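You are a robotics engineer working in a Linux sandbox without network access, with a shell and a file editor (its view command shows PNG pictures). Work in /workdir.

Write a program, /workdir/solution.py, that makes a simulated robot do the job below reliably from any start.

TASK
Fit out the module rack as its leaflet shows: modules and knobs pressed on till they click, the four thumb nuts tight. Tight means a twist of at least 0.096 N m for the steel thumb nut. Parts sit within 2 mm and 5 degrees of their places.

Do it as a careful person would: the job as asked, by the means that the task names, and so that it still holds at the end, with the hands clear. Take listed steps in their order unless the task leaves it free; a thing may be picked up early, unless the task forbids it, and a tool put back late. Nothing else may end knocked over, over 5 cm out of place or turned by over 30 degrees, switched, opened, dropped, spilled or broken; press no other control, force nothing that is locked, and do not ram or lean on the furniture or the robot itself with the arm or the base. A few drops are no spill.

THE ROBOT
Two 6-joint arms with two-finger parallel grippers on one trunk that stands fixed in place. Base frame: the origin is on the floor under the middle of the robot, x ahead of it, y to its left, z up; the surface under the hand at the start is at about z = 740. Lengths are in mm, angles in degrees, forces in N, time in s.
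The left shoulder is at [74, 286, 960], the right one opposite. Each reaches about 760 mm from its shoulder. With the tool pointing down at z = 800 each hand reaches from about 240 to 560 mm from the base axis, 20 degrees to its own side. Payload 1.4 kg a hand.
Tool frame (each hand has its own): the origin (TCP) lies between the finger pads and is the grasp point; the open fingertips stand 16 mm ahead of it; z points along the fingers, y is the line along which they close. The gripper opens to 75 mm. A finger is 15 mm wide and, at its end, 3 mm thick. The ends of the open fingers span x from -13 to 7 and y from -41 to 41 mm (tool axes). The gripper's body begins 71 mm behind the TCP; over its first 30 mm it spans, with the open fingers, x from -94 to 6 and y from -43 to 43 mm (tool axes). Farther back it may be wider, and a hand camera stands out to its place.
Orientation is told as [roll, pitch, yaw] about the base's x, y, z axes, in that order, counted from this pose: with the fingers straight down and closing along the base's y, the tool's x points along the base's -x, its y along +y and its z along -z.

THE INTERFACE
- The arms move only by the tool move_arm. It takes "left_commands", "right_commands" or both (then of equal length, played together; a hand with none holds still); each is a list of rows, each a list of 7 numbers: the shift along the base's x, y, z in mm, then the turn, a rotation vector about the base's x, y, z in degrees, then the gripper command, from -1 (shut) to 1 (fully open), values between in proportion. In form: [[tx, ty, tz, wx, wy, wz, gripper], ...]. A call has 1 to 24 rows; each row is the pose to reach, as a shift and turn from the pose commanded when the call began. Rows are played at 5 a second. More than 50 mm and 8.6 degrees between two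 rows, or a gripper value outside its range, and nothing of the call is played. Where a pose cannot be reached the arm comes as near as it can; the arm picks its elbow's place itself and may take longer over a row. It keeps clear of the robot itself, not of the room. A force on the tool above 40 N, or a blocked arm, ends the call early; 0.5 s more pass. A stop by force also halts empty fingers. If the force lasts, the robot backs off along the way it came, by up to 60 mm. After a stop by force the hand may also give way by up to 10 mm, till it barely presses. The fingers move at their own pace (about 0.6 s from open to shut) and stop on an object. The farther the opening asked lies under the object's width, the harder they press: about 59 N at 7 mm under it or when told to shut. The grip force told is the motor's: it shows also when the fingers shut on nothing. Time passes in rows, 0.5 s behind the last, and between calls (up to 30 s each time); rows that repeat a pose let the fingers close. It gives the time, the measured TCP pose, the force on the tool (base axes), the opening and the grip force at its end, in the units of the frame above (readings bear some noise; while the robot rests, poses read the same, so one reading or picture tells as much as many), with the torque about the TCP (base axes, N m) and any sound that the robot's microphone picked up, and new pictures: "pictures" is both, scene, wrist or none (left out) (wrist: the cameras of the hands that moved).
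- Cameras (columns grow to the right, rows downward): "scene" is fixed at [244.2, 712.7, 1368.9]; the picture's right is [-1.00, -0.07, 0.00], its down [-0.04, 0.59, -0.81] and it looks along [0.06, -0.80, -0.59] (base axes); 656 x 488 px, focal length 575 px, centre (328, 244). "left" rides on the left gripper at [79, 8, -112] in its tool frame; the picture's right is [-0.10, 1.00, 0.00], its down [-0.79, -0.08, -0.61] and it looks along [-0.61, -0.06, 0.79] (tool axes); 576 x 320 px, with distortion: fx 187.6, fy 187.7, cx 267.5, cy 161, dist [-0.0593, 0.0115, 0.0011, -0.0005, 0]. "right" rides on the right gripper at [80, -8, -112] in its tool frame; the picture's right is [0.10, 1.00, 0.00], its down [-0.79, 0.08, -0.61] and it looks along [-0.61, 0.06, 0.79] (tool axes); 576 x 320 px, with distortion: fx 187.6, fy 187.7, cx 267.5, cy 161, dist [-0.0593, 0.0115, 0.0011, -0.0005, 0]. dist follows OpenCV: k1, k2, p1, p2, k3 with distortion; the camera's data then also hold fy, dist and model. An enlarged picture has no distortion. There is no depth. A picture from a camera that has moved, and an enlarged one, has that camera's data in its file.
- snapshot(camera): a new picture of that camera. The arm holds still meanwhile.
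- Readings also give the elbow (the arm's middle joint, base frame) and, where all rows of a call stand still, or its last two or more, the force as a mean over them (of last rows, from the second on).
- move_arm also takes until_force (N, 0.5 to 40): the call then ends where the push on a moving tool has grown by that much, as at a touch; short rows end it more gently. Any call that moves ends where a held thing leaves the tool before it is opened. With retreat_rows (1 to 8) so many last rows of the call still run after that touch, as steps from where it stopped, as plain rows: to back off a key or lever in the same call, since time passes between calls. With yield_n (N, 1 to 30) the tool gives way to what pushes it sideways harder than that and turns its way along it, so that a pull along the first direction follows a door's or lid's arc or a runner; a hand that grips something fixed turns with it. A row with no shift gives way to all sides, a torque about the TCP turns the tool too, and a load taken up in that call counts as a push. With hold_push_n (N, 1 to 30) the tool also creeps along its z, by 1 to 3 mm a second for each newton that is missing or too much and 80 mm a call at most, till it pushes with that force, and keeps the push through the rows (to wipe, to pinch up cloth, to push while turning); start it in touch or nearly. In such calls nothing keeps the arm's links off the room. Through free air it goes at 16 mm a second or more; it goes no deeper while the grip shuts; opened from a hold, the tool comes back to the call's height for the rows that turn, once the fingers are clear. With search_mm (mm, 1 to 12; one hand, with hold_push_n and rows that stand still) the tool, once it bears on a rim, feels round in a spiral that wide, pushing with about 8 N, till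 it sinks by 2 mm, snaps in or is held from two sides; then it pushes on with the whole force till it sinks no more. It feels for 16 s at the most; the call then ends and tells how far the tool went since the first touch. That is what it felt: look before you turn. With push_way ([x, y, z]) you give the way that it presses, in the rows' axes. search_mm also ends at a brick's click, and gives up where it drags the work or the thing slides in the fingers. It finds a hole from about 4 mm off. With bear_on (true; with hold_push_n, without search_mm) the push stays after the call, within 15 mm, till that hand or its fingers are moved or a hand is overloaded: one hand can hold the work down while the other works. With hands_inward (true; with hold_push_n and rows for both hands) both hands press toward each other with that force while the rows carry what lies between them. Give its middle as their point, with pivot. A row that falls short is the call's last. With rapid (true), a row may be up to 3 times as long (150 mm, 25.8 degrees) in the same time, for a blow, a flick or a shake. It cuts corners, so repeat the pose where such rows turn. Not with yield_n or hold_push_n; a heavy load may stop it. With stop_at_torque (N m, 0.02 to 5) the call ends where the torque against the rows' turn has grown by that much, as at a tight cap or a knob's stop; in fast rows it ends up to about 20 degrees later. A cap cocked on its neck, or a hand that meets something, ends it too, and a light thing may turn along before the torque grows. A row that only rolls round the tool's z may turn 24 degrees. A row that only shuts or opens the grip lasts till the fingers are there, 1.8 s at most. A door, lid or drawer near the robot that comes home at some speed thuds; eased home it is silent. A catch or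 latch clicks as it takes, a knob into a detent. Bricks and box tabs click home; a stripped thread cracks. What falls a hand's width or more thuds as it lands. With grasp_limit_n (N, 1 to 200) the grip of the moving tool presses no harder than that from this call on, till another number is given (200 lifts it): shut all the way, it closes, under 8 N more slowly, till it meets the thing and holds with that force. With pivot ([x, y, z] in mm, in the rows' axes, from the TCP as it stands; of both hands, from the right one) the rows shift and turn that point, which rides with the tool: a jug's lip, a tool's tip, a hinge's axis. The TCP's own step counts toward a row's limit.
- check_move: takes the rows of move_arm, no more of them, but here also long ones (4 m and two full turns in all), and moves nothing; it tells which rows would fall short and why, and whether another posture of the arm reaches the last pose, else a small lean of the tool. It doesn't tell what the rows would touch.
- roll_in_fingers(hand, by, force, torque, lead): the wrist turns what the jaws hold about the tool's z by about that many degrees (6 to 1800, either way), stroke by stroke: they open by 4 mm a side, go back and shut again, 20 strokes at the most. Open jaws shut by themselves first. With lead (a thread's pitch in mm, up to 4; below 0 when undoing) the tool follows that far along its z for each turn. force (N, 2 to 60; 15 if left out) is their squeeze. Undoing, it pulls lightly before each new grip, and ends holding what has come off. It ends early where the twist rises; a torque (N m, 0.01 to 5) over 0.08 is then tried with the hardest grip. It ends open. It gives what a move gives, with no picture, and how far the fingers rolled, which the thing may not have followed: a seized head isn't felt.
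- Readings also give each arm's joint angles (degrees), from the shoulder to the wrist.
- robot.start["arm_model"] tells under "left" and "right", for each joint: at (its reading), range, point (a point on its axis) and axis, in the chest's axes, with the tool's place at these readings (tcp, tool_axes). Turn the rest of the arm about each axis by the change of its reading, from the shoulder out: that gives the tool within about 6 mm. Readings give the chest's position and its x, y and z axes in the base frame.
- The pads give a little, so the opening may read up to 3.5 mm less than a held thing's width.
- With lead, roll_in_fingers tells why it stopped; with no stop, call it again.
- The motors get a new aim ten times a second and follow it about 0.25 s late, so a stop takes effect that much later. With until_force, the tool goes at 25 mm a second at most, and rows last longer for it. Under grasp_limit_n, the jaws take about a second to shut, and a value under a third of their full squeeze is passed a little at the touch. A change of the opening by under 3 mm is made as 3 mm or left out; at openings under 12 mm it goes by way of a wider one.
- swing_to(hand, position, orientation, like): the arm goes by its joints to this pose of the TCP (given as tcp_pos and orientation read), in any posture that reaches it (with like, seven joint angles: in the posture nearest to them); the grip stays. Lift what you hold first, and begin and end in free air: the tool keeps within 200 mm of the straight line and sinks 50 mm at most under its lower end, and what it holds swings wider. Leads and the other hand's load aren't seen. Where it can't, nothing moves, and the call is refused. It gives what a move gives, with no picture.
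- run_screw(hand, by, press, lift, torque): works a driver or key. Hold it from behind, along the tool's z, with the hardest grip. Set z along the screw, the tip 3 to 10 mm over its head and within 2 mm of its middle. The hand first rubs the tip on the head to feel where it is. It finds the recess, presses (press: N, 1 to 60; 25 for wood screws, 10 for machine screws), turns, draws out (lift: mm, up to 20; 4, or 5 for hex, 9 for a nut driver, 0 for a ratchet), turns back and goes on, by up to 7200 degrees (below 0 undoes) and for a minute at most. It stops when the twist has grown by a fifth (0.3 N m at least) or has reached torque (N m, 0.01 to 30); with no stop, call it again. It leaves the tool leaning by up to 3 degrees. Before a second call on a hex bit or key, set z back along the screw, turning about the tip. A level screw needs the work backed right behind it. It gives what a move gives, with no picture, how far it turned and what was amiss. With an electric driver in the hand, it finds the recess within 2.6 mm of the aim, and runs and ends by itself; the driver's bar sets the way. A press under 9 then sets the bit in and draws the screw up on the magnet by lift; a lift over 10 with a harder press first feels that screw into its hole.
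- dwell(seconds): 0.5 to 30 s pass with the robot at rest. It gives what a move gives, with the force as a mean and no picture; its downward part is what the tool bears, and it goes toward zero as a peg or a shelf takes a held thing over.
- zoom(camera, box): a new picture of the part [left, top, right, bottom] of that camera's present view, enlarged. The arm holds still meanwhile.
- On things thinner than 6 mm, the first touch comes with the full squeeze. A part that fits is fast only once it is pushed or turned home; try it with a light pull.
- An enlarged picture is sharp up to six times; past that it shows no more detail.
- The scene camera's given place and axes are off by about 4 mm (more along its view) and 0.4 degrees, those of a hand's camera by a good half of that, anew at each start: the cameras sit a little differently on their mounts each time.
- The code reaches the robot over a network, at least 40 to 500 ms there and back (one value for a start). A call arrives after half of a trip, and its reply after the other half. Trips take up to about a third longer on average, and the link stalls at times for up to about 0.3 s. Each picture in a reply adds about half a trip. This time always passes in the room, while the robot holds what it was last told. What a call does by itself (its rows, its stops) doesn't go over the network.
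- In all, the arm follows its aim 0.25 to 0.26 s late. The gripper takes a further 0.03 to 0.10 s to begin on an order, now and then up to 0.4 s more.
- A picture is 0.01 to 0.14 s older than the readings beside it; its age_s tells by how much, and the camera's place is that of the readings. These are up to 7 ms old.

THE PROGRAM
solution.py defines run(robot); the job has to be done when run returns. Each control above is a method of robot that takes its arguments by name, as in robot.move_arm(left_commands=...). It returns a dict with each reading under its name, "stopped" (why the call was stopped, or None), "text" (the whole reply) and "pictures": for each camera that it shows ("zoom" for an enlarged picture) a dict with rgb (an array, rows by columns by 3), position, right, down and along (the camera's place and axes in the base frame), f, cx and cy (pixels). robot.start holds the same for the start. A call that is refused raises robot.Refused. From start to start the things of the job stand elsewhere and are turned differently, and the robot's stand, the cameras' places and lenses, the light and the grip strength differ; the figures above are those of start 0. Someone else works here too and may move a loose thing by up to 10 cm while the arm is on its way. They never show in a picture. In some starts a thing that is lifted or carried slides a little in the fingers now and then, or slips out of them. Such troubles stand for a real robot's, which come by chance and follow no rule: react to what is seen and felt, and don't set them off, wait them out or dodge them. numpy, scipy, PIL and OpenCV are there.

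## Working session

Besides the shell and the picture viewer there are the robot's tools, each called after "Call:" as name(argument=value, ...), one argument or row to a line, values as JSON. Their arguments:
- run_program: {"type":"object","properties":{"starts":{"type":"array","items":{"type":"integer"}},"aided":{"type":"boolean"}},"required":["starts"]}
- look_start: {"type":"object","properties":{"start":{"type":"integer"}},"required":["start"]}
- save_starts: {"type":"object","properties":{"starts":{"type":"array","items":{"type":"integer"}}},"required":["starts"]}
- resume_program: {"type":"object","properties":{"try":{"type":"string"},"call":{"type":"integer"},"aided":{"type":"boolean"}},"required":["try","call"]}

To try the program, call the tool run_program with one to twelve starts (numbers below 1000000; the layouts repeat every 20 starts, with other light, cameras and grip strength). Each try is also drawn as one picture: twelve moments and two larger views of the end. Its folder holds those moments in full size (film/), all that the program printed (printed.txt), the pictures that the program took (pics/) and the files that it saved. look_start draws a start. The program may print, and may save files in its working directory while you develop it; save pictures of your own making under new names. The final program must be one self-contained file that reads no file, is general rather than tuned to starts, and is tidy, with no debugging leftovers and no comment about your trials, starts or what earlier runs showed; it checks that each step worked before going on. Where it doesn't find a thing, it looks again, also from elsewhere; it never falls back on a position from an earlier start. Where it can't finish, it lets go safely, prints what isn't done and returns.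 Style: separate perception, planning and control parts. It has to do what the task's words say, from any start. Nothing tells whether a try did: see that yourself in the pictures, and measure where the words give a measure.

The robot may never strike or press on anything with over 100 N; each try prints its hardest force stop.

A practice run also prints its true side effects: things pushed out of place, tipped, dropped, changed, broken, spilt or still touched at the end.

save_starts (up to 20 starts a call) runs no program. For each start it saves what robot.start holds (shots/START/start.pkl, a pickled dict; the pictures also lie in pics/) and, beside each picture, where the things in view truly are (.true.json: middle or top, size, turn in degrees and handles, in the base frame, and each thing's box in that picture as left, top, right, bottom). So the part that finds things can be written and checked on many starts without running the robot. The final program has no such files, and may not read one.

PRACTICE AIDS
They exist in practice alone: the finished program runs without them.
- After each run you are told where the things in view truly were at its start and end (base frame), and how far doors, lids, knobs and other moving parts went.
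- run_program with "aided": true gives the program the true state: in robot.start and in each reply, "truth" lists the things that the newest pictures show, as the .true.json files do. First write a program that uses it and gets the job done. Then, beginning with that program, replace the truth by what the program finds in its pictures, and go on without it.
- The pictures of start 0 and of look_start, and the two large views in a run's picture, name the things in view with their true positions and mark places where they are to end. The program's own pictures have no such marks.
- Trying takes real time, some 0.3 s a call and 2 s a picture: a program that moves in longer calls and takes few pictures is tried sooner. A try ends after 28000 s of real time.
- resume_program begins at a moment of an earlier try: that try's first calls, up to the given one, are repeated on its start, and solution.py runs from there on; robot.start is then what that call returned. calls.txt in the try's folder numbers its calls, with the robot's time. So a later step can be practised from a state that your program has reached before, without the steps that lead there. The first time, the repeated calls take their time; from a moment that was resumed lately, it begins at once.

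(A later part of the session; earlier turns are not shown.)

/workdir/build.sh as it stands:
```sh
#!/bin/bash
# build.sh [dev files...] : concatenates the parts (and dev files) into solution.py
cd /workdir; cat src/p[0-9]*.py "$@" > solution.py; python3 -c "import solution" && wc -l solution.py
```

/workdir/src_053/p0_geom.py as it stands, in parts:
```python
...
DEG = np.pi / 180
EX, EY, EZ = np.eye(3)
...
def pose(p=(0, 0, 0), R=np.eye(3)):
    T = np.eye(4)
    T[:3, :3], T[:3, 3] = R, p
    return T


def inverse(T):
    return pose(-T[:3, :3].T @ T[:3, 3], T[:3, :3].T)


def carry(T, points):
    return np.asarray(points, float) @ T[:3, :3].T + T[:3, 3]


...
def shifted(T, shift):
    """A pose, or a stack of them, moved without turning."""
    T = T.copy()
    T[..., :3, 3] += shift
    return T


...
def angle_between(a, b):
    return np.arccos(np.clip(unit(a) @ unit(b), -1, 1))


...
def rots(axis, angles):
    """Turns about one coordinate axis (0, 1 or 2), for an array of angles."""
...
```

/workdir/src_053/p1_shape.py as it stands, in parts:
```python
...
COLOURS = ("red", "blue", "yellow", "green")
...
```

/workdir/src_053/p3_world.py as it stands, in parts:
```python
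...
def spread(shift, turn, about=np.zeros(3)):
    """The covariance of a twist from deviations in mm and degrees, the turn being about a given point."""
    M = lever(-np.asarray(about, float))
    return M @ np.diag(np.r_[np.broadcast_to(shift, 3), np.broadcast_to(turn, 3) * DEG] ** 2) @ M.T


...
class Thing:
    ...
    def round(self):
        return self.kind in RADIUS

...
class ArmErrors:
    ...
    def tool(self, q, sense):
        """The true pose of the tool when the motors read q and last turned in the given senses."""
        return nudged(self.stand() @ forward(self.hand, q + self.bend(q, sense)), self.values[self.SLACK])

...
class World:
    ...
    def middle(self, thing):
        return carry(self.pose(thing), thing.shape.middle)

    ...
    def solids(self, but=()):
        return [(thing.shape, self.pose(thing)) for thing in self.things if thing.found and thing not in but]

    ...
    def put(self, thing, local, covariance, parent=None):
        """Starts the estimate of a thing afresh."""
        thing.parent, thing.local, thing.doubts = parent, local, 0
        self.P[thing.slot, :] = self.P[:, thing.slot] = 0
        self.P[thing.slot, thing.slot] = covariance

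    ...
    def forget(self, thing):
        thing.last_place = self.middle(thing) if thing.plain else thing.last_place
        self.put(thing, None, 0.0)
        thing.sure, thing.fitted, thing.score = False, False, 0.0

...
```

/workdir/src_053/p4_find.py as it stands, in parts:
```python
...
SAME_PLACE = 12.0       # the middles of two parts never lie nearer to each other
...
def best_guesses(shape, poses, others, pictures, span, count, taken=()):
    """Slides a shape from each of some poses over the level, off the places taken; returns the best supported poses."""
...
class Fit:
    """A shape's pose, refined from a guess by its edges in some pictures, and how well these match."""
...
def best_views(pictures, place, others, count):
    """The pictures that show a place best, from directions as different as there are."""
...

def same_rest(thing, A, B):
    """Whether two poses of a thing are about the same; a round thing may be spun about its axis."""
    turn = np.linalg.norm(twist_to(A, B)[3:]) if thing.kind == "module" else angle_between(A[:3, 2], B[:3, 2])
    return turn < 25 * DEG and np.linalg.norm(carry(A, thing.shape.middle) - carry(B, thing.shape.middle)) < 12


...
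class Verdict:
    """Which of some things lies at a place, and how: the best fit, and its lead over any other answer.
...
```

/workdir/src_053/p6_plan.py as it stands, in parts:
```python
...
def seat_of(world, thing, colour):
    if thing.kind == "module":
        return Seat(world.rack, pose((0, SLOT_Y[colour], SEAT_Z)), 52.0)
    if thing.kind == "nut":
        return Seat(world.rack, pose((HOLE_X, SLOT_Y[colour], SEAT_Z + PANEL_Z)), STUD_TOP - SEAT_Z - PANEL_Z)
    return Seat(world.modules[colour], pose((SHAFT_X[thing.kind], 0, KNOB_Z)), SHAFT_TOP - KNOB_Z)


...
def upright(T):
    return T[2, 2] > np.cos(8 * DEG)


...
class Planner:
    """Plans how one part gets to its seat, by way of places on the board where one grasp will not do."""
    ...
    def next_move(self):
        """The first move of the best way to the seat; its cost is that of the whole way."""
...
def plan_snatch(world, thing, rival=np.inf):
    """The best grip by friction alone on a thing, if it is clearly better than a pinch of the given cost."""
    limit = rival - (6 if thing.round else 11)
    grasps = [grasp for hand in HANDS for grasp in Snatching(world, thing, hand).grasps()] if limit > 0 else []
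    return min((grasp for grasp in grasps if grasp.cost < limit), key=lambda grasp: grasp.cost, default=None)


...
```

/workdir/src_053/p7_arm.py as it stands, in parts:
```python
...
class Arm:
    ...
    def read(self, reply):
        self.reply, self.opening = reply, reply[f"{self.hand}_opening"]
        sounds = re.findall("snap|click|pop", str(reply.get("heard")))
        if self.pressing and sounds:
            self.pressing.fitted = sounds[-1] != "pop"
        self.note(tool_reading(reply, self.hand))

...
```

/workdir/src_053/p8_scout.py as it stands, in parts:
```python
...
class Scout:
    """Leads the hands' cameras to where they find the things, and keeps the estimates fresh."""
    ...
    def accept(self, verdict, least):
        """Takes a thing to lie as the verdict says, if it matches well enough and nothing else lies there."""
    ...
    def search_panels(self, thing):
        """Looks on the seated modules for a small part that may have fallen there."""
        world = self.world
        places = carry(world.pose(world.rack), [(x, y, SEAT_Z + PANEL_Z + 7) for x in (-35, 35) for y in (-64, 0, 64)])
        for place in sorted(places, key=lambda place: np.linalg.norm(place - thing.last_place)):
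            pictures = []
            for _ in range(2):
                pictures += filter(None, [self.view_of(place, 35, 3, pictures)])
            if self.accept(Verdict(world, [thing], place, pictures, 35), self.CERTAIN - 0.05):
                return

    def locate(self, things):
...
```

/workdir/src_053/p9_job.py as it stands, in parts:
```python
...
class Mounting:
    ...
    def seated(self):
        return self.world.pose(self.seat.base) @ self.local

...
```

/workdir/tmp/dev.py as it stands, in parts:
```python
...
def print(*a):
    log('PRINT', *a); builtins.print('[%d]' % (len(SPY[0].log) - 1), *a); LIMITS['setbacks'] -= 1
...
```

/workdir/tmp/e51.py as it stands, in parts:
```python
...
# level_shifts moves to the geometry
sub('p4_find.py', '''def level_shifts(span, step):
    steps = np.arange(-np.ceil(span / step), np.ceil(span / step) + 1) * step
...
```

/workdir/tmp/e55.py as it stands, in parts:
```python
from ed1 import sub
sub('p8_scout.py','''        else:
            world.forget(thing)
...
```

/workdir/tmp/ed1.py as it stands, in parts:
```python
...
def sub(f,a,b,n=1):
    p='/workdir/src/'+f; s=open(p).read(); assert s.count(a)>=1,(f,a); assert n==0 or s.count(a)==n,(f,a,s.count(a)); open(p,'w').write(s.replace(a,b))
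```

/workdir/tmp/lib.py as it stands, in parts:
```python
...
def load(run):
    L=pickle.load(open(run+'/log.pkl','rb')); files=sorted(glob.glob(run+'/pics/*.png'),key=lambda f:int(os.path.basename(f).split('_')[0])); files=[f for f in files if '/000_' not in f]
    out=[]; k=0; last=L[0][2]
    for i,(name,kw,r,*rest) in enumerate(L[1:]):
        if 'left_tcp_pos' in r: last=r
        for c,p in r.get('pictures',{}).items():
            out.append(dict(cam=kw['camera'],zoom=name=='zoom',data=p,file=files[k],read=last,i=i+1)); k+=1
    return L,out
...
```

```bash
cd /workdir; sed -n 1,330p src/p6_plan.py
```

```text
# ======================================================================================================
# Planning: grasps and transfers
# ======================================================================================================

# Where a part belongs: on which thing, its pose there, and how far above that pose the two first meet.
Seat = namedtuple("Seat", "base local entry")
# A way to pinch a thing, in its frame: the line of closing is y of axes; the fingertips stay short of the faces.
Pinch = namedtuple("Pinch", "centre axes width cost faces")
# held is the thing's pose in the tool frame; centre is the point of the thing that lies between the pads.
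Grasp = namedtuple("Grasp", "cost hand tool held centre width opening")
Rest = namedtuple("Rest", "turn settled cost")
# A grasp, and the pose to which it brings the thing: its seat if final, else a place on the board.
Move = namedtuple("Move", "cost grasp target final")

STEEPEST = np.cos(56 * DEG)         # the fingers never point farther from straight down
ROOM_COST = np.array([np.inf, 6.0, 3.0, 1.2, 0.3, 0.0])         # for no room, and for each margin of the terrain
ROUGH = 11                                                      # a rough check takes one in so many points
RELEASE = {True: 9.0, False: 18.0}                              # how far the fingers open at a seat, and elsewhere
HOVER = 26.0                                                    # from so high over a grasp the last look is taken
HANDY_X = 350.0                                                 # so far ahead the hands can lean in most ways
STROKE_OPENING, DRAWING_OPENING = 2 * RADIUS["nut"] + 12, 38.0
RACK_SHIFT = 38.0                                               # so far the rack may be drawn toward the robot
AWKWARD = 7.0                                                   # the cost of a pinch from which on that pays
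DRAWN_BY = "blue"                                               # the module by whose handle a filled rack is drawn


def seat_of(world, thing, colour):
    if thing.kind == "module":
        return Seat(world.rack, pose((0, SLOT_Y[colour], SEAT_Z)), 52.0)
    if thing.kind == "nut":
        return Seat(world.rack, pose((HOLE_X, SLOT_Y[colour], SEAT_Z + PANEL_Z)), STUD_TOP - SEAT_Z - PANEL_Z)
    return Seat(world.modules[colour], pose((SHAFT_X[thing.kind], 0, KNOB_Z)), SHAFT_TOP - KNOB_Z)


def pinches(thing):
    if thing.kind == "module":
        handle = np.array([HANDLE_X, 0, PANEL_Z + 10])
        return [*(Pinch(handle, rots(2, k * np.pi / 2), (25.8, 7.8)[k % 2], 2.0 * (k % 2), [(-EZ, 8.7)])
                  for k in range(4)),
                *(Pinch(np.array([29, y, PANEL_Z / 2]), rots(0, k * np.pi / 2), PANEL_Z, 2 + abs(y) / 8, [])
                  for k in (-1, 1) for y in (-17, -8, 8, 17))]
    radius, height = RADIUS[thing.kind], HEIGHT[thing.kind]
    middle, off = (8.2, 2.5) if thing.kind == "nut" else (height / 2, 4.2)
    return [*(Pinch(z * EZ, np.eye(3), 2 * radius, cost, [(-EZ, z), (EZ, height - z), (EX, radius), (-EX, radius)])
              for z, cost in ((middle, 0.0), (middle - off, 2.0), (middle + off, 2.0))),
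            *(Pinch(height / 2 * EZ, rots(0, k * np.pi / 2), height, 3.0, []) for k in (-1, 1))]


def spares(thing):
    """By how much the fingers may open beyond a pinch; over a module they stay narrower than its panel."""
    return (16, 9) if thing.round else (13, 9)


def rests(thing):
    """The ways to set a thing down: its turn as the fingers open, the turn to which it settles, and the cost."""
    if thing.kind == "module":
        return [Rest(R, R, 0.0) for R in rots(0, np.array([0, 1, -1]) * LYING_MODULE)]
    leaning = [(0, 0), (180, 180)] + [(k * a, k * b) for k in (-1, 1) for a, b in ((20, 0), (90, 90), (104, 90))]
    return [Rest(rots(1, a * DEG), rots(1, b * DEG), 1.0 * (a != b)) for a, b in leaning]


def pinched_turns(thing, T, pinch, step):
    """How a thing may be turned once the pads have squared it up, and by how much they turn it."""
    if not thing.round:
        return T[None, :3, :3], np.zeros(1)
    across = unit(np.cross(EZ, T[:3, 2]) + 1e-3 * np.cross(T[:3, 2], EX))
    level = np.c_[np.cross(across, T[:3, 2]), across, T[:3, 2]]
    spins = np.arange(0, 360, step) if pinch.faces else [0]
    spin, askew = (a.ravel() * DEG for a in np.meshgrid(spins, np.arange(-15, 16, step)))
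    return level @ rots(2, spin) @ rots(0, askew), np.abs(askew)


def grasp_choices(thing, T, pinch, spare, floor, step=15):
    """Tool poses that pinch a thing which rests at T, its poses in the tool, the costs, and each hold's number."""
    turns, askew = pinched_turns(thing, T, pinch, step)
    grips = pinch.axes @ tool_axes(0.0, np.arange(0, 360, step / 2) * DEG)
    axes = turns[:, None] @ grips
    steep = (axes[..., 2, 2] < -STEEPEST) & (np.abs(axes[..., 2, 1]) < 0.62)
    i, j = np.nonzero(steep & (askew[:, None] * 11 < spare - 5))
    axes, grips, centre = axes[i, j], grips[j], carry(T, pinch.centre)
    overshoot = np.full(len(axes), 11.0)           # how far the fingertips reach past the centre
    for normal, distance in [(-axes[:, 2], centre[2] - floor + 0.5), *((n @ grips, d) for n, d in pinch.faces)]:
        free = distance - 1.2 - np.abs(normal[:, :2]) @ [FINGERTIP_HALF, pinch.width / 2 + 2.5]
        overshoot = np.where(normal[:, 2] > STEEPEST,
                             np.minimum(overshoot, free / np.maximum(normal[:, 2], 0.1)), overshoot)
    pads = np.c_[np.full(len(axes), GRIP_POINT[0]), 0 * overshoot, FINGERTIP_Z - overshoot]
    tools = poses_of(centre - np.einsum("nij,nj->ni", axes, pads), axes)
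    held = poses_of(pads - pinch.centre @ grips, grips.transpose(0, 2, 1))
    costs = pinch.cost + (askew[i] / (12 * DEG)) ** 2 + 16 * axes[:, 2, 1] ** 2
    costs += 0.6 * np.maximum(4 - overshoot, 0) ** 1.5
    return tools, held, np.where(overshoot > 0, costs, np.inf), j


def landed(tools, spare):
    """How high tools stand till their fingers close by so much, if the lower fingertip has come down on the floor."""
    return shifted(tools, (np.abs(tools[..., 2, 1]) * spare / 2)[..., None] * EZ)


def effort(world, hand, tools, lift):
    """What it costs an arm to come down on each of some tool poses: a stretched arm is a shaky one."""
    q, above = (world.errors[hand].rough_joints(shifted(tools, height * EZ)) for height in (0, lift))
    room, ease = (np.minimum(joint_room(q, low), joint_room(above, low)) / DEG for low in (JOINT_LOW, EASY_LOW))
    cost = (np.maximum(12 - ease, 0) / 6) ** 2 + (np.maximum(-q[..., 2] / DEG - 10, 0) / 25) ** 2
    return np.where(room > 2, cost, np.inf)


def leaning(tools, scale):
    """What it costs to tilt the hand away from the tilt at which its camera sees best."""
    return ((np.arcsin(-tools[..., 2, 0]) / DEG - 8) / scale) ** 2


def repeating(tools, thing):
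    """What it costs to try a thing again with the hand much as it was when that failed."""
    return sum(5 * np.exp(-(((tools - tool) / [1, 1, 1, 40]) ** 2).sum((1, 2))) for tool in thing.misses)


def unseen(world, terrain, hand, tools, thing):
    """What it costs if the hand's camera does not see a thing as the hand comes down on it."""
    return 4.0 * terrain.hides(carry_all(tools, world.mount(hand)[None, :3, 3])[:, 0] + HOVER * EZ, world.middle(thing))


def straddling(world, tools, opening, floor):
    """What it costs if an open finger stands over the board while it is to close at the level of the table."""
    tips = np.array([(i * FINGERTIP_HALF, k * (opening / 2 + 3), FINGERTIP_Z) for i in (-1, 1) for k in (-1, 1)])
    return 4.0 * (world.floor(carry_all(tools, tips)) > floor).any(1)


def crowded(costs, world, terrain, hand, tools, opening, stride=1):
    """Adds to the costs of some tool poses what it costs the hand to come near other things or the robot's stand."""
    mount, possible = world.mount(hand), np.isfinite(costs)
    room = terrain.room(tools[possible], hand_points(mount, opening)[::stride])
    bulk = carry_all(tools[possible], np.vstack([BODY_POINTS[::9], carry(mount, CAMERA_POINTS[::3])])[::min(stride, 4)])
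    from_stand = np.maximum(bulk[..., 0] - STAND_FRONT, bulk[..., 2] - STAND_TOP).min(1)
    costs = costs.copy()
    costs[possible] += (ROOM_COST[np.searchsorted((0, *Terrain.MARGINS), room)]
                        + (np.maximum(32 - from_stand, 0) / 10) ** 2)
    return costs


def upright(T):
    return T[2, 2] > np.cos(8 * DEG)


def leaders(costs, groups, count):
    """The numbers of the few cheapest entries of each group."""
    order = np.lexsort((costs, groups))
    rank = np.arange(len(order)) - np.searchsorted(groups[order], groups[order])
    return order[(rank < count) & np.isfinite(costs[order])]


class Planner:
    """Plans how one part gets to its seat, by way of places on the board where one grasp will not do."""

    MOVE_COST = 5.0

    def __init__(self, world, thing, seat, hand, but=(), keep_clear=()):
        self.world, self.thing, self.seat, self.hand = world, thing, seat, hand
        self.terrain, self.rests = terrain_of(world, [thing, *but]), rests(thing)
        self.ground = terrain_of(world, [thing, *but], keep_clear) if keep_clear else self.terrain
        self.alone, self.grasps, self.free_places, self.onward = (
            functools.lru_cache(None)(method) for method in (self.alone, self.grasps, self.free_places, self.onward))

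    def alone(self, *up):
        """A pose in free air in which a direction of the thing points up, and the terrain of the thing alone."""
        T = pose((400, 0, 1000), turn_onto(np.array(up), EZ))
        return T, Terrain([(self.thing.shape, T)])

    def suited(self, grasps, turn):
        """Those grasps in which the thing can be taken up or set down when turned so; all, if no turn is given."""
        if turn is None:
            return grasps
        ups = [grasp.held[:3, :3] @ turn[2] for grasp in grasps]
        grasps = [grasp for grasp, up in zip(grasps, ups) if up[2] < -STEEPEST and abs(up[1]) < 0.1]
        if self.thing.round:
            return grasps
        (T, own), mount = self.alone(*turn[2].round(3)), self.world.mounts[self.hand]
        return [grasp for grasp in grasps if own.room(T @ inverse(grasp.held)[None], hand_points(mount, grasp.opening))]

    def grasps(self, hand):
        """For each way to hold the thing, the hand's best grasp on it where it lies."""
        found = self.search_grasps(hand, 15)
        if self.thing.round and (not found or found[0].cost > 6):
            found = self.search_grasps(hand, 7.5)
        return found if self.thing.round else self.suited(found, self.world.pose(self.thing)[:3, :3])

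    def search_grasps(self, hand, step):
        world, thing, found = self.world, self.thing, []
        floors = np.unique(world.floor(world.middle(thing) + level_shifts(20, 20)))
        for pinch, spare, floor in itertools.product(pinches(thing), spares(thing), floors):
            tools, held, costs, ways = grasp_choices(thing, world.pose(thing), pinch, spare, floor, step)
            costs += effort(world, hand, tools, HOVER) + leaning(tools, 35) + repeating(tools, thing)
            costs += unseen(world, self.terrain, hand, tools, thing) + 1.5 * (spare < 10) + 0.7 * (hand != self.hand)
            opening = pinch.width + spare
            costs += straddling(world, tools, opening, floor)
            best, stood = leaders(costs, ways, 8 if found and found[0].cost < 1.5 else len(costs)), landed(tools, spare)
            rough = crowded(costs[best], world, self.terrain, hand, stood[best], opening, ROUGH)
            best = best[leaders(rough, ways[best], 90 / step)]
            costs = crowded(costs[best], world, self.terrain, hand, stood[best], opening)
            found += [Grasp(costs[k], hand, tools[best[k]], held[best[k]], pinch.centre, pinch.width, opening)
                      for k in leaders(costs, ways[best], 1)]
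            found.sort(key=lambda grasp: grasp.cost)
        return found

    def plain_grasps(self, hand, turn):
        """Some grasps on the thing wherever it rests on the board, turned so."""
        T, spare, found = resting(self.thing.shape, turn, np.zeros(3), 0.0), spares(self.thing)[0], []
        for pinch in pinches(self.thing)[:1 if self.thing.round else None]:
            tools, _, costs, _ = grasp_choices(self.thing, T, pinch, spare, 0.0)
            found += [Grasp(cost, hand, tool, inverse(tool) @ T, pinch.centre, pinch.width, pinch.width + spare)
                      for cost, tool in zip(costs, tools) if cost < pinch.cost + 1.0]
        return self.suited([found[k] for k in self.world.rng.permutation(len(found))[:90]], turn)

    def free_places(self, k):
        """The places at which the thing may be set down in its k-th way, and their costs."""
        targets, costs = self.draw_places(self.rests[k].turn)
        return targets, costs + self.rests[k].cost

    def draw_places(self, turn):
        """Random poses on the board in which the thing, turned so, has room; and their costs."""
        world, shape, terrain, uniform = self.world, self.thing.shape, self.ground, self.world.rng.uniform
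        T = resting(shape, turn, np.zeros(3), 0.0)
        outline = np.unique(np.round(carry(T, shape.skin)[:, :2] / 5), axis=0) * 5
        footprint = np.c_[outline, np.full(len(outline), 2.0)]
        count = 1000 if self.thing.round else 12000
        spots = carry(world.pose(world.board), uniform(-1, 1, (count, 3)) * [*BOARD_HALF, 0])
        frames = poses_of(spots, rots(2, uniform(0, 2 * np.pi, len(spots))))
        support = footprint * [[2.2, 2.2, 1], [0.6, 0.8, 1]][not self.thing.round]
        frames = frames[(world.floor(carry_all(frames, support[::ROUGH // 2])) == BOARD_Z).all(1)]
        frames = frames[terrain.room(frames, footprint[::ROUGH]) >= 7]
        frames = frames[terrain.room(frames, footprint) >= 7][:250]
        tight = sum(terrain.room(frames, footprint + spare * unit(footprint * [1, 1, 0])) < 10 for spare in (0, 10, 22))
        far = np.linalg.norm(frames[:, :2, 3] - world.pose(world.rack)[:2, 3], axis=1)
        return frames @ T, 0.8 * tight + far / 300

    def goals(self, stops):
        """Where the next move may lead with so many stops to make: turn, poses, and the cost from there on."""
        if stops == 0:
            spins = np.arange(0, 360, 15) * DEG if self.thing.round else np.zeros(1)
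            seated = self.world.pose(self.seat.base) @ self.seat.local
            yield np.eye(3), seated @ poses_of(0.0, rots(2, spins)), 0 * spins
        for k, rest in enumerate(self.rests) if stops else ():
            if upright(rest.settled) == (stops == 1) and rest.settled[2, 2] > -0.5:
                targets, costs = self.free_places(k)
                yield rest.turn, targets, costs + self.MOVE_COST + self.onward(k, stops - 1)

    def onward(self, k, stops):
        """The cost of the way to the seat, with so many more stops, from each free place of the k-th kind."""
        rest, targets = self.rests[k], self.free_places(k)[0]
        starts = targets @ inverse(resting(self.thing.shape, rest.turn, np.zeros(3), 0.0))
        starts = starts @ resting(self.thing.shape, rest.settled, np.zeros(3), 0.0)
        best, stride = np.full(len(starts), np.inf), ROUGH if self.thing.round else 1
        for hand in HANDS:
            plain = self.plain_grasps(hand, rest.settled)
            for turn, targets, costs in self.goals(stops):
                grasps = self.suited(plain, turn)
                if grasps and len(targets) and len(starts):
                    ahead = self.holding(grasps, targets, costs[:, None], stops == 0, ROUGH if stops else stride).min(0)
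                    ahead += [grasp.cost for grasp in grasps]
                    best = np.minimum(best, self.holding(grasps, starts, ahead, False, stride).min(1))
        return best

    def holding(self, grasps, targets, costs, final, stride=1):
        """Adds to some costs what it takes to hold the thing at each target (rows) in each grasp (columns)."""
        world, hand = self.world, grasps[0].hand
        tools = targets[:, None] @ np.linalg.inv([grasp.held for grasp in grasps])
        lift = self.seat.entry + 14 if final else HOVER
        costs = costs + leaning(tools, 15 if final else 35) + effort(world, hand, tools, lift)
        if final and self.thing.kind == "nut":
            turned = targets[:, None] @ pose(R=rots(2, -75 * DEG)) @ np.linalg.inv(targets[:, None]) @ tools
            costs += np.minimum(effort(world, hand, turned, 0), 4)
        widths = np.array([grasp.width for grasp in grasps])
        for width in np.unique(widths):
            same = widths == width
            opening = width + RELEASE[final]
            costs[:, same] = crowded(costs[:, same], world, self.terrain, hand, tools[:, same], opening, stride)
        return costs

    def best_move(self, choices, goals, final):
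        """The cheapest move to any of the goals, with a grasp out of one of the lists."""
        moves, start = [], self.world.pose(self.thing)[:3, 3]
        for turn, targets, costs in goals:
            for grasps in filter(None, (self.suited(grasps, turn)[:40] for grasps in choices)):
                way = np.linalg.norm(targets[:, :3, 3] - start, axis=1)
                totals = (costs + way / 250)[:, None] + [grasp.cost for grasp in grasps]
                rough = self.holding(grasps, targets, totals, final, ROUGH)
                for g, grasp in enumerate(grasps):
                    best = np.argsort(rough[:, g])[:6]
                    exact = self.holding([grasp], targets[best], totals[best, g:g + 1], final)[:, 0]
                    moves += [Move(cost, grasp, targets[t], final) for cost, t in zip(exact, best) if np.isfinite(cost)]
        return min(moves, key=lambda move: move.cost, default=None)

    def next_move(self):
        """The first move of the best way to the seat; its cost is that of the whole way."""
        choices, best = [self.grasps(hand) for hand in HANDS], None
        for stops in range(0 if upright(self.world.pose(self.thing)) else 1, 4) if any(choices) else ():
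            if best is None or best.cost > (stops + 1.5) * self.MOVE_COST + 3 * stops:
                move = self.best_move(choices, self.goals(stops), stops == 0)
                best = move if move and (best is None or move.cost < best.cost) else best
        return best

    def aside(self, grasps=None):
        """The best move to any free place, with one of the given grasps or of all."""
        goals = ((rest.turn, *self.free_places(k), 4 * (1 - rest.settled[2, 2])) for k, rest in enumerate(self.rests))
        return self.best_move([grasps] if grasps else [self.grasps(hand) for hand in HANDS],
                              ((turn, targets, costs + lying) for turn, targets, costs, lying in goals), False)

    def as_taken(self, grasp, turn):
        """The best move that lets a held thing go just over a free place, leaning as it did when it was taken up.

        A module is righted as far as the hand can manage.
        """
        up = turn[2] if self.thing.round else max((rest.turn[2] for rest in self.rests), key=lambda up: up @ turn[2])
        righting, goals = rotvec(turn_onto(up, turn[2])), []
        for share in (0,) if self.thing.round else (0, 0.25, 0.5, 0.75, 1):
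            targets, costs = self.draw_places(turn @ rot(share * righting))
            costs += np.abs(targets[:, 0, 3] - HANDY_X) / 50 + (1 - share) * np.linalg.norm(righting) / (5 * DEG)
            goals += [(None, shifted(targets, drop * EZ), costs + drop)
                      for drop in ((4, 8, 12) if self.thing.round else (4,))]
        return self.best_move([[grasp]], goals, False)


def finger_reach(points, margin):
    """For points in the frames of some tools: how far out each finger meets them, if it is larger by a margin."""
    x, y, z = np.moveaxis(points, -1, 0)
    between = (x > np.interp(z, FINGER[:, 4], FINGER[:, 0]) - margin) & (x < FINGER[-1, 1] + margin)
    return np.where(between & (z < FINGERTIP_Z + 1.5 * margin), [-y, y], -99.0)
```

```bash
cd /workdir; export OPENBLAS_NUM_THREADS=1; python3 tmp/t_perch.py src tmp/sp_521_639.pkl tmp/sp_522_*.pkl tmp/sp_529*.pkl tmp/sp_530_597.pkl tmp/sp_530_665.pkl tmp/sp_530_771.pkl; python3 -c "
import cv2,numpy as np
cv2.imwrite('tmp/perch_all.png',np.vstack([cv2.imread(f)[:320] for f in ('tmp/sp_521_639.png','tmp/sp_530_771.png','tmp/sp_522_344.png')]))"
```

```text
tmp/sp_521_639.pkl blue small knob found False at None last [ 50.   25.6 104. ] 12
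   seat blue dist 6.0 views 2 score 0.31 height 9.1 entry 11.700000000000003 0.1 s
tmp/sp_522_344.pkl thumb nut found False at None last [-61.2  20.5 100.4] 12
   seat red dist 42.0 views 1 score 0.71 height 0.5 entry 8.299999999999997 0.0 s
   seat blue dist 1.0 views 2 score 0.68 height 6.3 entry 8.299999999999997 0.1 s
   seat yellow dist 42.0 views 2 score 0.22 height -0.8 entry 8.299999999999997 0.1 s
   seat green dist 84.0 views 1 score 0.23 height 4.9 entry 8.299999999999997 0.0 s
tmp/sp_529_349.pkl thumb nut found True at [-35.8  41.6  72.1] last [-34.8  41.3 107.7] 2
   axis [0. 0. 1.] score 0.9
   seat red dist 33.0 views 2 score 0.74 height 0.7 entry 8.299999999999997 0.1 s
   seat blue dist 32.0 views 2 score 0.24 height -1.2 entry 8.299999999999997 0.1 s
   seat yellow dist 67.0 views 1 score 0.29 height 4.2 entry 8.299999999999997 0.0 s
tmp/sp_529_533.pkl yellow large knob found True at [-53.8 -31.3  74.5] last [-54.5 -31.1 104.6] 2
   axis [-0.01  0.01  1.  ] score 0.92
   seat yellow dist 30.0 views 2 score 0.19 height 5.4 entry 11.700000000000003 0.1 s
tmp/sp_529_618.pkl red small knob found True at [53.6 52.4 73. ] last [ 46.1  61.3 108.6] 2
   axis [ 0.63 -0.77 -0.02] score 0.69
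   seat red dist 2.0 views 2 score 0.25 height 6.6 entry 11.700000000000003 0.1 s
tmp/sp_529_724.pkl blue small knob found True at [19.2 37.4 74.1] last [ 18.   37.  116.3] 2
   axis [-0.  0.  1.] score 0.84
   seat blue dist 32.0 views 2 score 0.19 height -0.7 entry 11.700000000000003 0.1 s
tmp/sp_529_795.pkl yellow small knob found True at [ 35.2 -10.1  74.2] last [ 38.2 -11.5 109.7] 2
   axis [-0.  0.  1.] score 0.86
   seat yellow dist 12.0 views 2 score 0.21 height 5.1 entry 11.700000000000003 0.1 s
tmp/sp_530_597.pkl yellow large knob found True at [-12.7  -7.4  74.3] last [-11.3  -7.2 120.6] 2
   axis [-0.01 -0.01  1.  ] score 0.85
   seat yellow dist 20.0 views 2 score 0.17 height 8.8 entry 11.700000000000003 0.1 s
tmp/sp_530_665.pkl red small knob found True at [24.8 76.7 74.1] last [ 24.3  77.2 117.4] 2
   axis [-0.01  0.    1.  ] score 0.88
   seat red dist 26.0 views 2 score 0.17 height 0.8 entry 11.700000000000003 0.1 s
tmp/sp_530_771.pkl yellow small knob found False at None last [ 47.8 -22.3 104.8] 12
   seat yellow dist 2.0 views 2 score 0.28 height 6.6 entry 11.700000000000003 0.1 s
```

View /workdir/tmp/perch_all.png

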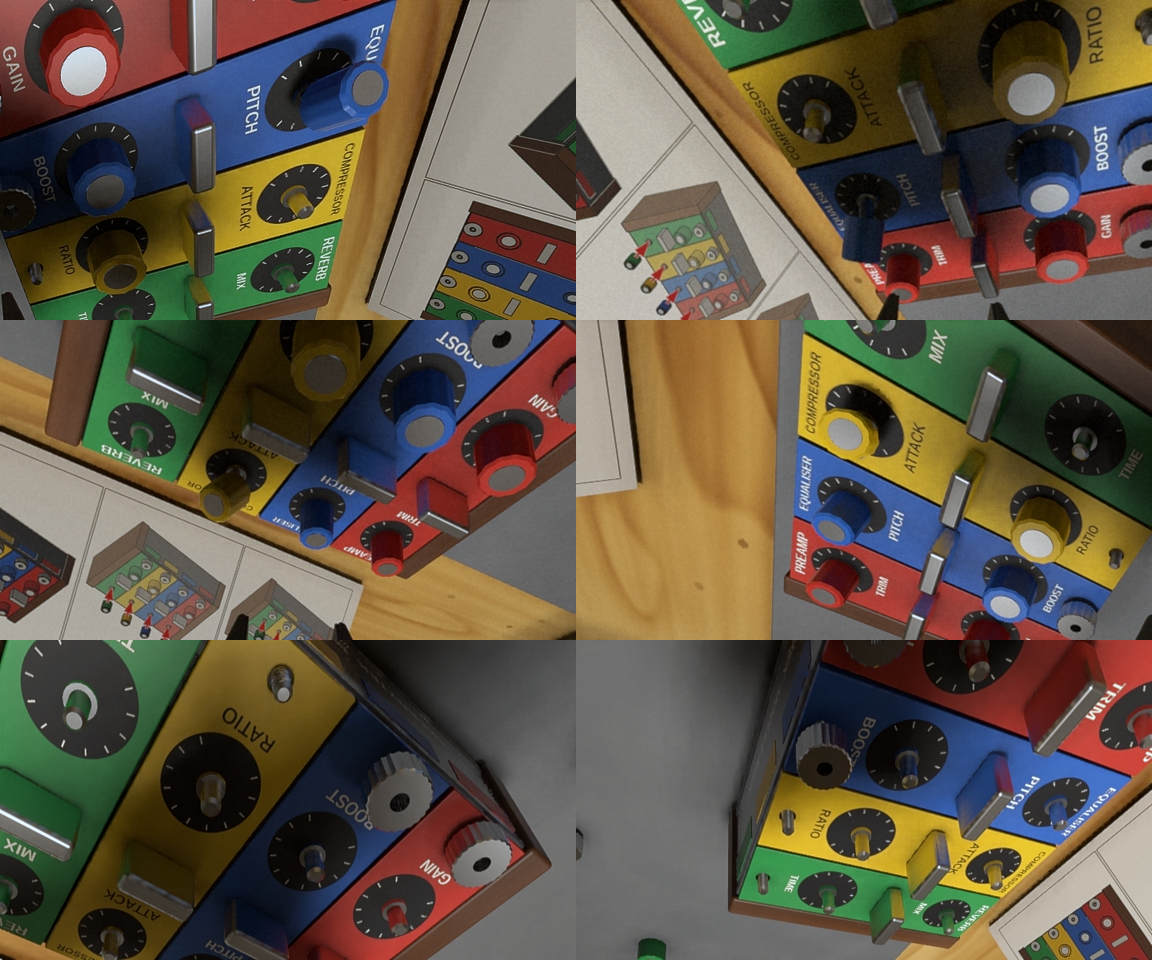

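```bash
cd /workdir; cat > tmp/t_perch2.py <<'EOF'
import sys,glob,pickle,time
for f in sorted(glob.glob(sys.argv[1]+'/p[0-9]*.py')): exec(compile(open(f).read(),f,'exec'))
def perched_fit(thing, seated, entry, others, pictures):
    tip = seated[:3, 3] + entry * EZ
    leans = [rots(2, a * DEG) @ rots(0, b * DEG) for a in range(0, 360, 30) for b in (12, 24, 36)]
    poses = [pose(tip - depth * R[:, 2], R) for R in leans for depth in (2, 5)]
    fits = [Fit(thing.shape, T, spread(1.5, 8), others, pictures) for T in best_guesses(thing.shape, poses, others, pictures, 2, 6)]
    return max(fits, key=lambda f: f.score, default=None)
for fn in sys.argv[2:]:
    w,i,pics=pickle.load(open(fn,'rb')); thing=w.things[i]
    R=inverse(w.pose(w.rack))
    print(fn,thing,'found',thing.found,'at',carry(R,w.middle(thing)).round(1) if thing.found else None)
    last=thing.last_place.copy(); w.forget(thing); thing.last_place=last
    pictures=[p for _,p in pics if p]
    for colour in COLOURS[1:] if thing.kind=='nut' else [thing.colour]:
        seat=seat_of(w,thing,colour); seated=w.pose(seat.base)@seat.local; others=w.solids([thing])
        views=best_views(pictures[:2],seated[:3,3]+10*EZ,others,2)
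        if not views: continue
        t=time.time()
        fit=perched_fit(thing,seated,seat.entry,others,views)
        if fit: print('   seat',colour,'dist',np.linalg.norm((seated[:3,3]-last)[:2]).round(),'views',len(views),'score',round(fit.score,2),'origin',(inverse(seated)@fit.T)[:3,3].round(1),'tilt',round(angle_between(fit.T[:3,2],EZ)/DEG),round(time.time()-t,1),'s')
EOF
export OPENBLAS_NUM_THREADS=1; python3 tmp/t_perch2.py src tmp/sp_*.pkl; cat tmp/r2.txt | tail -8
```

```text
tmp/sp_521_332.pkl thumb nut found True at [-48.7  16.   74.7]
   seat blue dist 3.0 views 2 score 0.46 origin [-2.7  3.1  6.9] tilt 43 0.6 s
   seat yellow dist 41.0 views 2 score 0.39 origin [-1.3  4.5  7.4] tilt 40 0.6 s
   seat green dist 83.0 views 2 score 0.4 origin [0.2 5.4 4.6] tilt 37 0.6 s
tmp/sp_521_527.pkl yellow large knob found True at [-48.4 -37.2  74.4]
   seat yellow dist 28.0 views 2 score 0.26 origin [ 1.7 -1.7 10.2] tilt 22 0.8 s
tmp/sp_521_639.pkl blue small knob found False at None
   seat blue dist 6.0 views 2 score 0.69 origin [0.2 0.3 9. ] tilt 39 0.6 s
tmp/sp_522_344.pkl thumb nut found False at None
   seat blue dist 1.0 views 2 score 0.7 origin [-1.1 -0.   6.2] tilt 3 0.7 s
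   seat yellow dist 42.0 views 2 score 0.39 origin [-0.8  4.6  6.4] tilt 41 0.6 s
   seat green dist 84.0 views 1 score 0.5 origin [-2.3  5.   3.6] tilt 31 0.3 s
tmp/sp_523_383.pkl thumb nut found True at [-59.8  22.6  72.2]
   seat blue dist 3.0 views 2 score 0.75 origin [-0.9 -0.2  6.8] tilt 2 0.6 s
   seat yellow dist 44.0 views 2 score 0.41 origin [1.3 2.2 4.9] tilt 42 0.6 s
   seat green dist 86.0 views 2 score 0.39 origin [-1.8  2.1  6.5] tilt 40 0.5 s
tmp/sp_529_349.pkl thumb nut found True at [-35.8  41.6  72.1]
   seat blue dist 32.0 views 2 score 0.37 origin [2.  3.4 4.1] tilt 42 0.7 s
   seat yellow dist 67.0 views 1 score 0.48 origin [0.6 1.2 7.4] tilt 49 0.3 s
tmp/sp_529_533.pkl yellow large knob found True at [-53.8 -31.3  74.5]
   seat yellow dist 30.0 views 2 score 0.28 origin [-5.4  0.6  8.3] tilt 37 0.6 s
tmp/sp_529_618.pkl red small knob found True at [53.6 52.4 73. ]
   seat red dist 2.0 views 2 score 0.32 origin [ 1.2 -1.5  7. ] tilt 36 0.5 s
tmp/sp_529_724.pkl blue small knob found True at [19.2 37.4 74.1]
   seat blue dist 32.0 views 2 score 0.33 origin [-4.  -1.1  7.4] tilt 42 0.6 s
tmp/sp_529_795.pkl yellow small knob found True at [ 35.2 -10.1  74.2]
   seat yellow dist 12.0 views 2 score 0.33 origin [ 5.5 -0.7  6.4] tilt 35 0.5 s
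tmp/sp_530_379.pkl thumb nut found True at [-50.7  -5.8  72.1]
   seat blue dist 2.0 views 2 score 0.45 origin [ 1.9 -5.2  4.4] tilt 40 0.6 s
   seat yellow dist 41.0 views 2 score 0.38 origin [0.4 4.3 4. ] tilt 37 0.6 s
   seat green dist 83.0 views 2 score 0.33 origin [ 1.5 -1.3  7.6] tilt 10 0.5 s
tmp/sp_530_597.pkl yellow large knob found True at [-12.7  -7.4  74.3]
   seat yellow dist 20.0 views 2 score 0.24 origin [-0.6  4.   8.2] tilt 35 0.6 s
tmp/sp_530_665.pkl red small knob found True at [24.8 76.7 74.1]
   seat red dist 26.0 views 2 score 0.25 origin [0.8 1.  7. ] tilt 37 0.5 s
tmp/sp_530_771.pkl yellow small knob found False at None
   seat yellow dist 2.0 views 2 score 0.68 origin [-1.3 -1.3 10.2] tilt 33 0.5 s
saved 332 thumb nut True 2
Setback: practice drop of the yellow large knob.
saved 527 yellow large knob True 2
Setback: practice drop of the red small knob.
Setback: practice drop of the blue small knob.
saved 639 blue small knob False 12
Setback: practice drop of the thumb nut.
saved 344 thumb nut False 12
```

```bash
cd /workdir/tmp; pkill -f replay2; cat > ed_perch.py <<'EOF'
from ed1 import sub
sub('p4_find.py', '''def same_rest(thing, A, B):''', '''def perched_fit(world, thing, seated, entry, pictures):
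    """The best fit of a round part that has fallen on a free stud or shaft: it leans on the tip, or has slid down."""
    tip, others = seated[:3, 3] + entry * EZ, world.solids([thing])
    views = best_views(pictures, tip, others, 2)
    taken = any(np.linalg.norm(world.middle(part) - tip) < SAME_PLACE for part in world.parts if part.found)
    if taken or len(views) < 2:
        return None
    leans = [rots(2, spin * DEG) @ rots(0, lean * DEG) for spin in range(0, 360, 30) for lean in (12, 24, 36)]
    poses = [pose(tip - depth * R[:, 2], R) for R in leans for depth in (2, 5)]
    poses += [shifted(seated, height * EZ) for height in np.arange(0, entry, 3)]
    guesses = best_guesses(thing.shape, poses, others, views, 2, 6)
    fits = [Fit(thing.shape, T, spread(1.5, 8), others, views) for T in guesses]
    return max(fits, key=lambda fit: fit.score, default=None)


def same_rest(thing, A, B):''')
sub('p8_scout.py', '''            if self.accept(Verdict(world, [thing], place, pictures, 35), self.CERTAIN - 0.05):
                return
''', '''            verdict = Verdict(world, [thing], place, pictures, 35)
            if self.accept_perched(thing, pictures, max(verdict.score, self.CERTAIN)):
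                return
            if self.accept(verdict, self.CERTAIN - 0.05):
                return

    def accept_perched(self, thing, pictures, least):
        """Takes a small part to hang on the stud or shaft over which it was lost, if it matches well enough there."""
        world = self.world
        seats = [seat_of(world, thing, colour) for colour in COLOURS if thing.kind == "nut" or colour == thing.colour]
        seat, seated = min(((seat, world.pose(seat.base) @ seat.local) for seat in seats),
                           key=lambda entry: np.linalg.norm(entry[1][:3, 3] - thing.last_place))
        fit = perched_fit(world, thing, seated, seat.entry, pictures)
        if fit is None or fit.score <= least:
            return False
        gap = (fit.T - seated)[:3, 3]
        if upright(fit.T) and np.linalg.norm(gap[:2]) < 2.5:
            world.put(thing, shifted(seat.local, gap[2] * EZ), spread((0.3, 0.3, 1), 0.2), seat.base)
        else:
            world.put(thing, fit.T, fit.covariance + spread(0.7, 1))
        thing.sure = True
        return True
''')
EOF
python3 ed_perch.py; cd ..; cat > tmp/t_perch3.py <<'EOF'
import sys,glob,pickle,time
for f in sorted(glob.glob(sys.argv[1]+'/p[0-9]*.py')): exec(compile(open(f).read(),f,'exec'))
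for fn in sys.argv[2:]:
    w,i,pics=pickle.load(open(fn,'rb')); thing=w.things[i]
    R=inverse(w.pose(w.rack))
    before=carry(R,w.middle(thing)).round(1) if thing.found else None
    last=thing.last_place.copy(); w.forget(thing); thing.last_place=last
    it=iter([p for _,p in pics])
    scout=Scout(w,{}); scout.view_of=lambda *a: next(it,None)
    scout.search_panels(thing)
    print(fn,thing,'before',before,'now',(carry(R,w.middle(thing)).round(1),'parent',str(thing.parent),'sure',thing.sure,'tilt',round(angle_between(w.pose(thing)[:3,2],EZ)/DEG)) if thing.found else None)
    if thing.found and thing.sure and thing.loose:
        seat=seat_of(w,thing,thing.colour or 'blue'); t=time.time()
        move=Planner(w,thing,seat,'left').next_move()
        print('    move',move and (round(move.cost,1),round(move.grasp.cost,1),move.grasp.hand,move.grasp.width,move.final,move.grasp.tool[:3,2].round(2),move.grasp.tool[:3,1].round(2)), 'snatch', move and plan_snatch(w,thing,move.grasp.cost) is not None, round(time.time()-t,1))
EOF
export OPENBLAS_NUM_THREADS=1; python3 tmp/t_perch3.py src tmp/sp_*.pkl; cat tmp/slip.py; awk 'length>120' src/*.py
```

```text
tmp/sp_521_332.pkl thumb nut before [-48.7  16.   74.7] now (array([-48.7,  15.9,  74.7]), 'parent', 'None', 'sure', False, 'tilt', 90)
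tmp/sp_521_527.pkl yellow large knob before [-48.4 -37.2  74.4] now (array([-48.4, -37.2,  74.4]), 'parent', 'None', 'sure', False, 'tilt', 1)
tmp/sp_521_639.pkl blue small knob before None now (array([48.6, 26.3, 83.2]), 'parent', 'None', 'sure', True, 'tilt', 39)
    move (np.float64(9.3), np.float64(1.1), 'left', 15.5, False, array([-0.04, -0.3 , -0.95]), array([ 0.77, -0.62,  0.16])) snatch False 1.0
tmp/sp_522_344.pkl thumb nut before None now (array([-60. ,  21. ,  78.3]), 'parent', 'rack', 'sure', True, 'tilt', 0)
tmp/sp_523_383.pkl thumb nut before [-59.8  22.6  72.2] now (array([-60. ,  21. ,  78.9]), 'parent', 'rack', 'sure', True, 'tilt', 0)
tmp/sp_529_349.pkl thumb nut before [-35.8  41.6  72.1] now (array([-35.7,  41.6,  72.1]), 'parent', 'None', 'sure', False, 'tilt', 0)
tmp/sp_529_533.pkl yellow large knob before [-53.8 -31.3  74.5] now (array([-53.8, -31.2,  74.5]), 'parent', 'None', 'sure', False, 'tilt', 1)
tmp/sp_529_618.pkl red small knob before [53.6 52.4 73. ] now (array([53.6, 52.4, 73. ]), 'parent', 'None', 'sure', False, 'tilt', 91)
tmp/sp_529_724.pkl blue small knob before [19.2 37.4 74.1] now (array([19.1, 37.4, 74.1]), 'parent', 'None', 'sure', False, 'tilt', 0)
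tmp/sp_529_795.pkl yellow small knob before [ 35.2 -10.1  74.2] now (array([ 35.1, -10.1,  74.2]), 'parent', 'None', 'sure', False, 'tilt', 0)
tmp/sp_530_379.pkl thumb nut before [-50.7  -5.8  72.1] now (array([-50.7,  -5.7,  72.1]), 'parent', 'None', 'sure', False, 'tilt', 180)
tmp/sp_530_597.pkl yellow large knob before [-12.7  -7.4  74.3] now (array([-12.7,  -7.4,  74.3]), 'parent', 'None', 'sure', False, 'tilt', 1)
tmp/sp_530_665.pkl red small knob before [24.8 76.7 74.1] now (array([24.8, 76.7, 74.1]), 'parent', 'None', 'sure', False, 'tilt', 0)
tmp/sp_530_771.pkl yellow small knob before None now (array([ 44.4, -26.1,  83.5]), 'parent', 'None', 'sure', True, 'tilt', 33)
    move (np.float64(15.1), np.float64(2.9), 'right', 15.5, False, array([ 0.31,  0.76, -0.57]), array([-0.88,  0.46,  0.14])) snatch False 0.8

# ---- practice: parts dropped over the filled rack ----
STEPS[2:] = [[("nut", "red"), ("nut", "blue")], [("large", c) for c in COLOURS[:3]], [("small", c) for c in COLOURS[:3]]]
_DONE = set(); _mount = Mounting.carry_out; _RNG = []
def _spoilt(mo):
    arm, thing, entry = mo.arm, mo.thing, mo.seat.entry
    if not _RNG: _RNG.append(np.random.default_rng(int(abs(arm.q[0]) * 1e6)))
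    rng = _RNG[0]
    key = (thing.kind, round(mo.seat.local[1, 3]) if thing.kind == "nut" else thing.colour)
    if thing.kind == "module" or key in _DONE or key in (("nut", 63), ("large", "red"), ("large", "blue")): return _mount(mo)
    _DONE.add(key)
    if thing.kind != "nut" and rng.uniform() < 0.2: return _mount(mo)
    arm.travel(arm.above(mo.tool(entry))); mo.look(2)
    if rng.uniform() < 0.5: arm.go(mo.tool(entry + rng.uniform(3, 14), rng.uniform(-3, 3, 2)))
    else: arm.go(arm.above(mo.tool(entry, rng.uniform(-30, 30, 2))))
    log('DROPPED', thing, inrack(mo.world, mo.world.middle(thing)))
    arm.work_fingers(arm.opening + 9); arm.go(shifted(arm.pose, 10 * EZ)); arm.work_fingers(0.0)
    raise Setback(f"practice drop of the {thing}")
Mounting.carry_out = _spoilt
LIMITS['clock'] = 4200
```

```bash
cd /workdir; ./build.sh tmp/dev.py tmp/slip.py; cp -r src src_054; python3 -c "import ast;ast.parse(open('solution.py').read())"
```

```text
3279 solution.py
```

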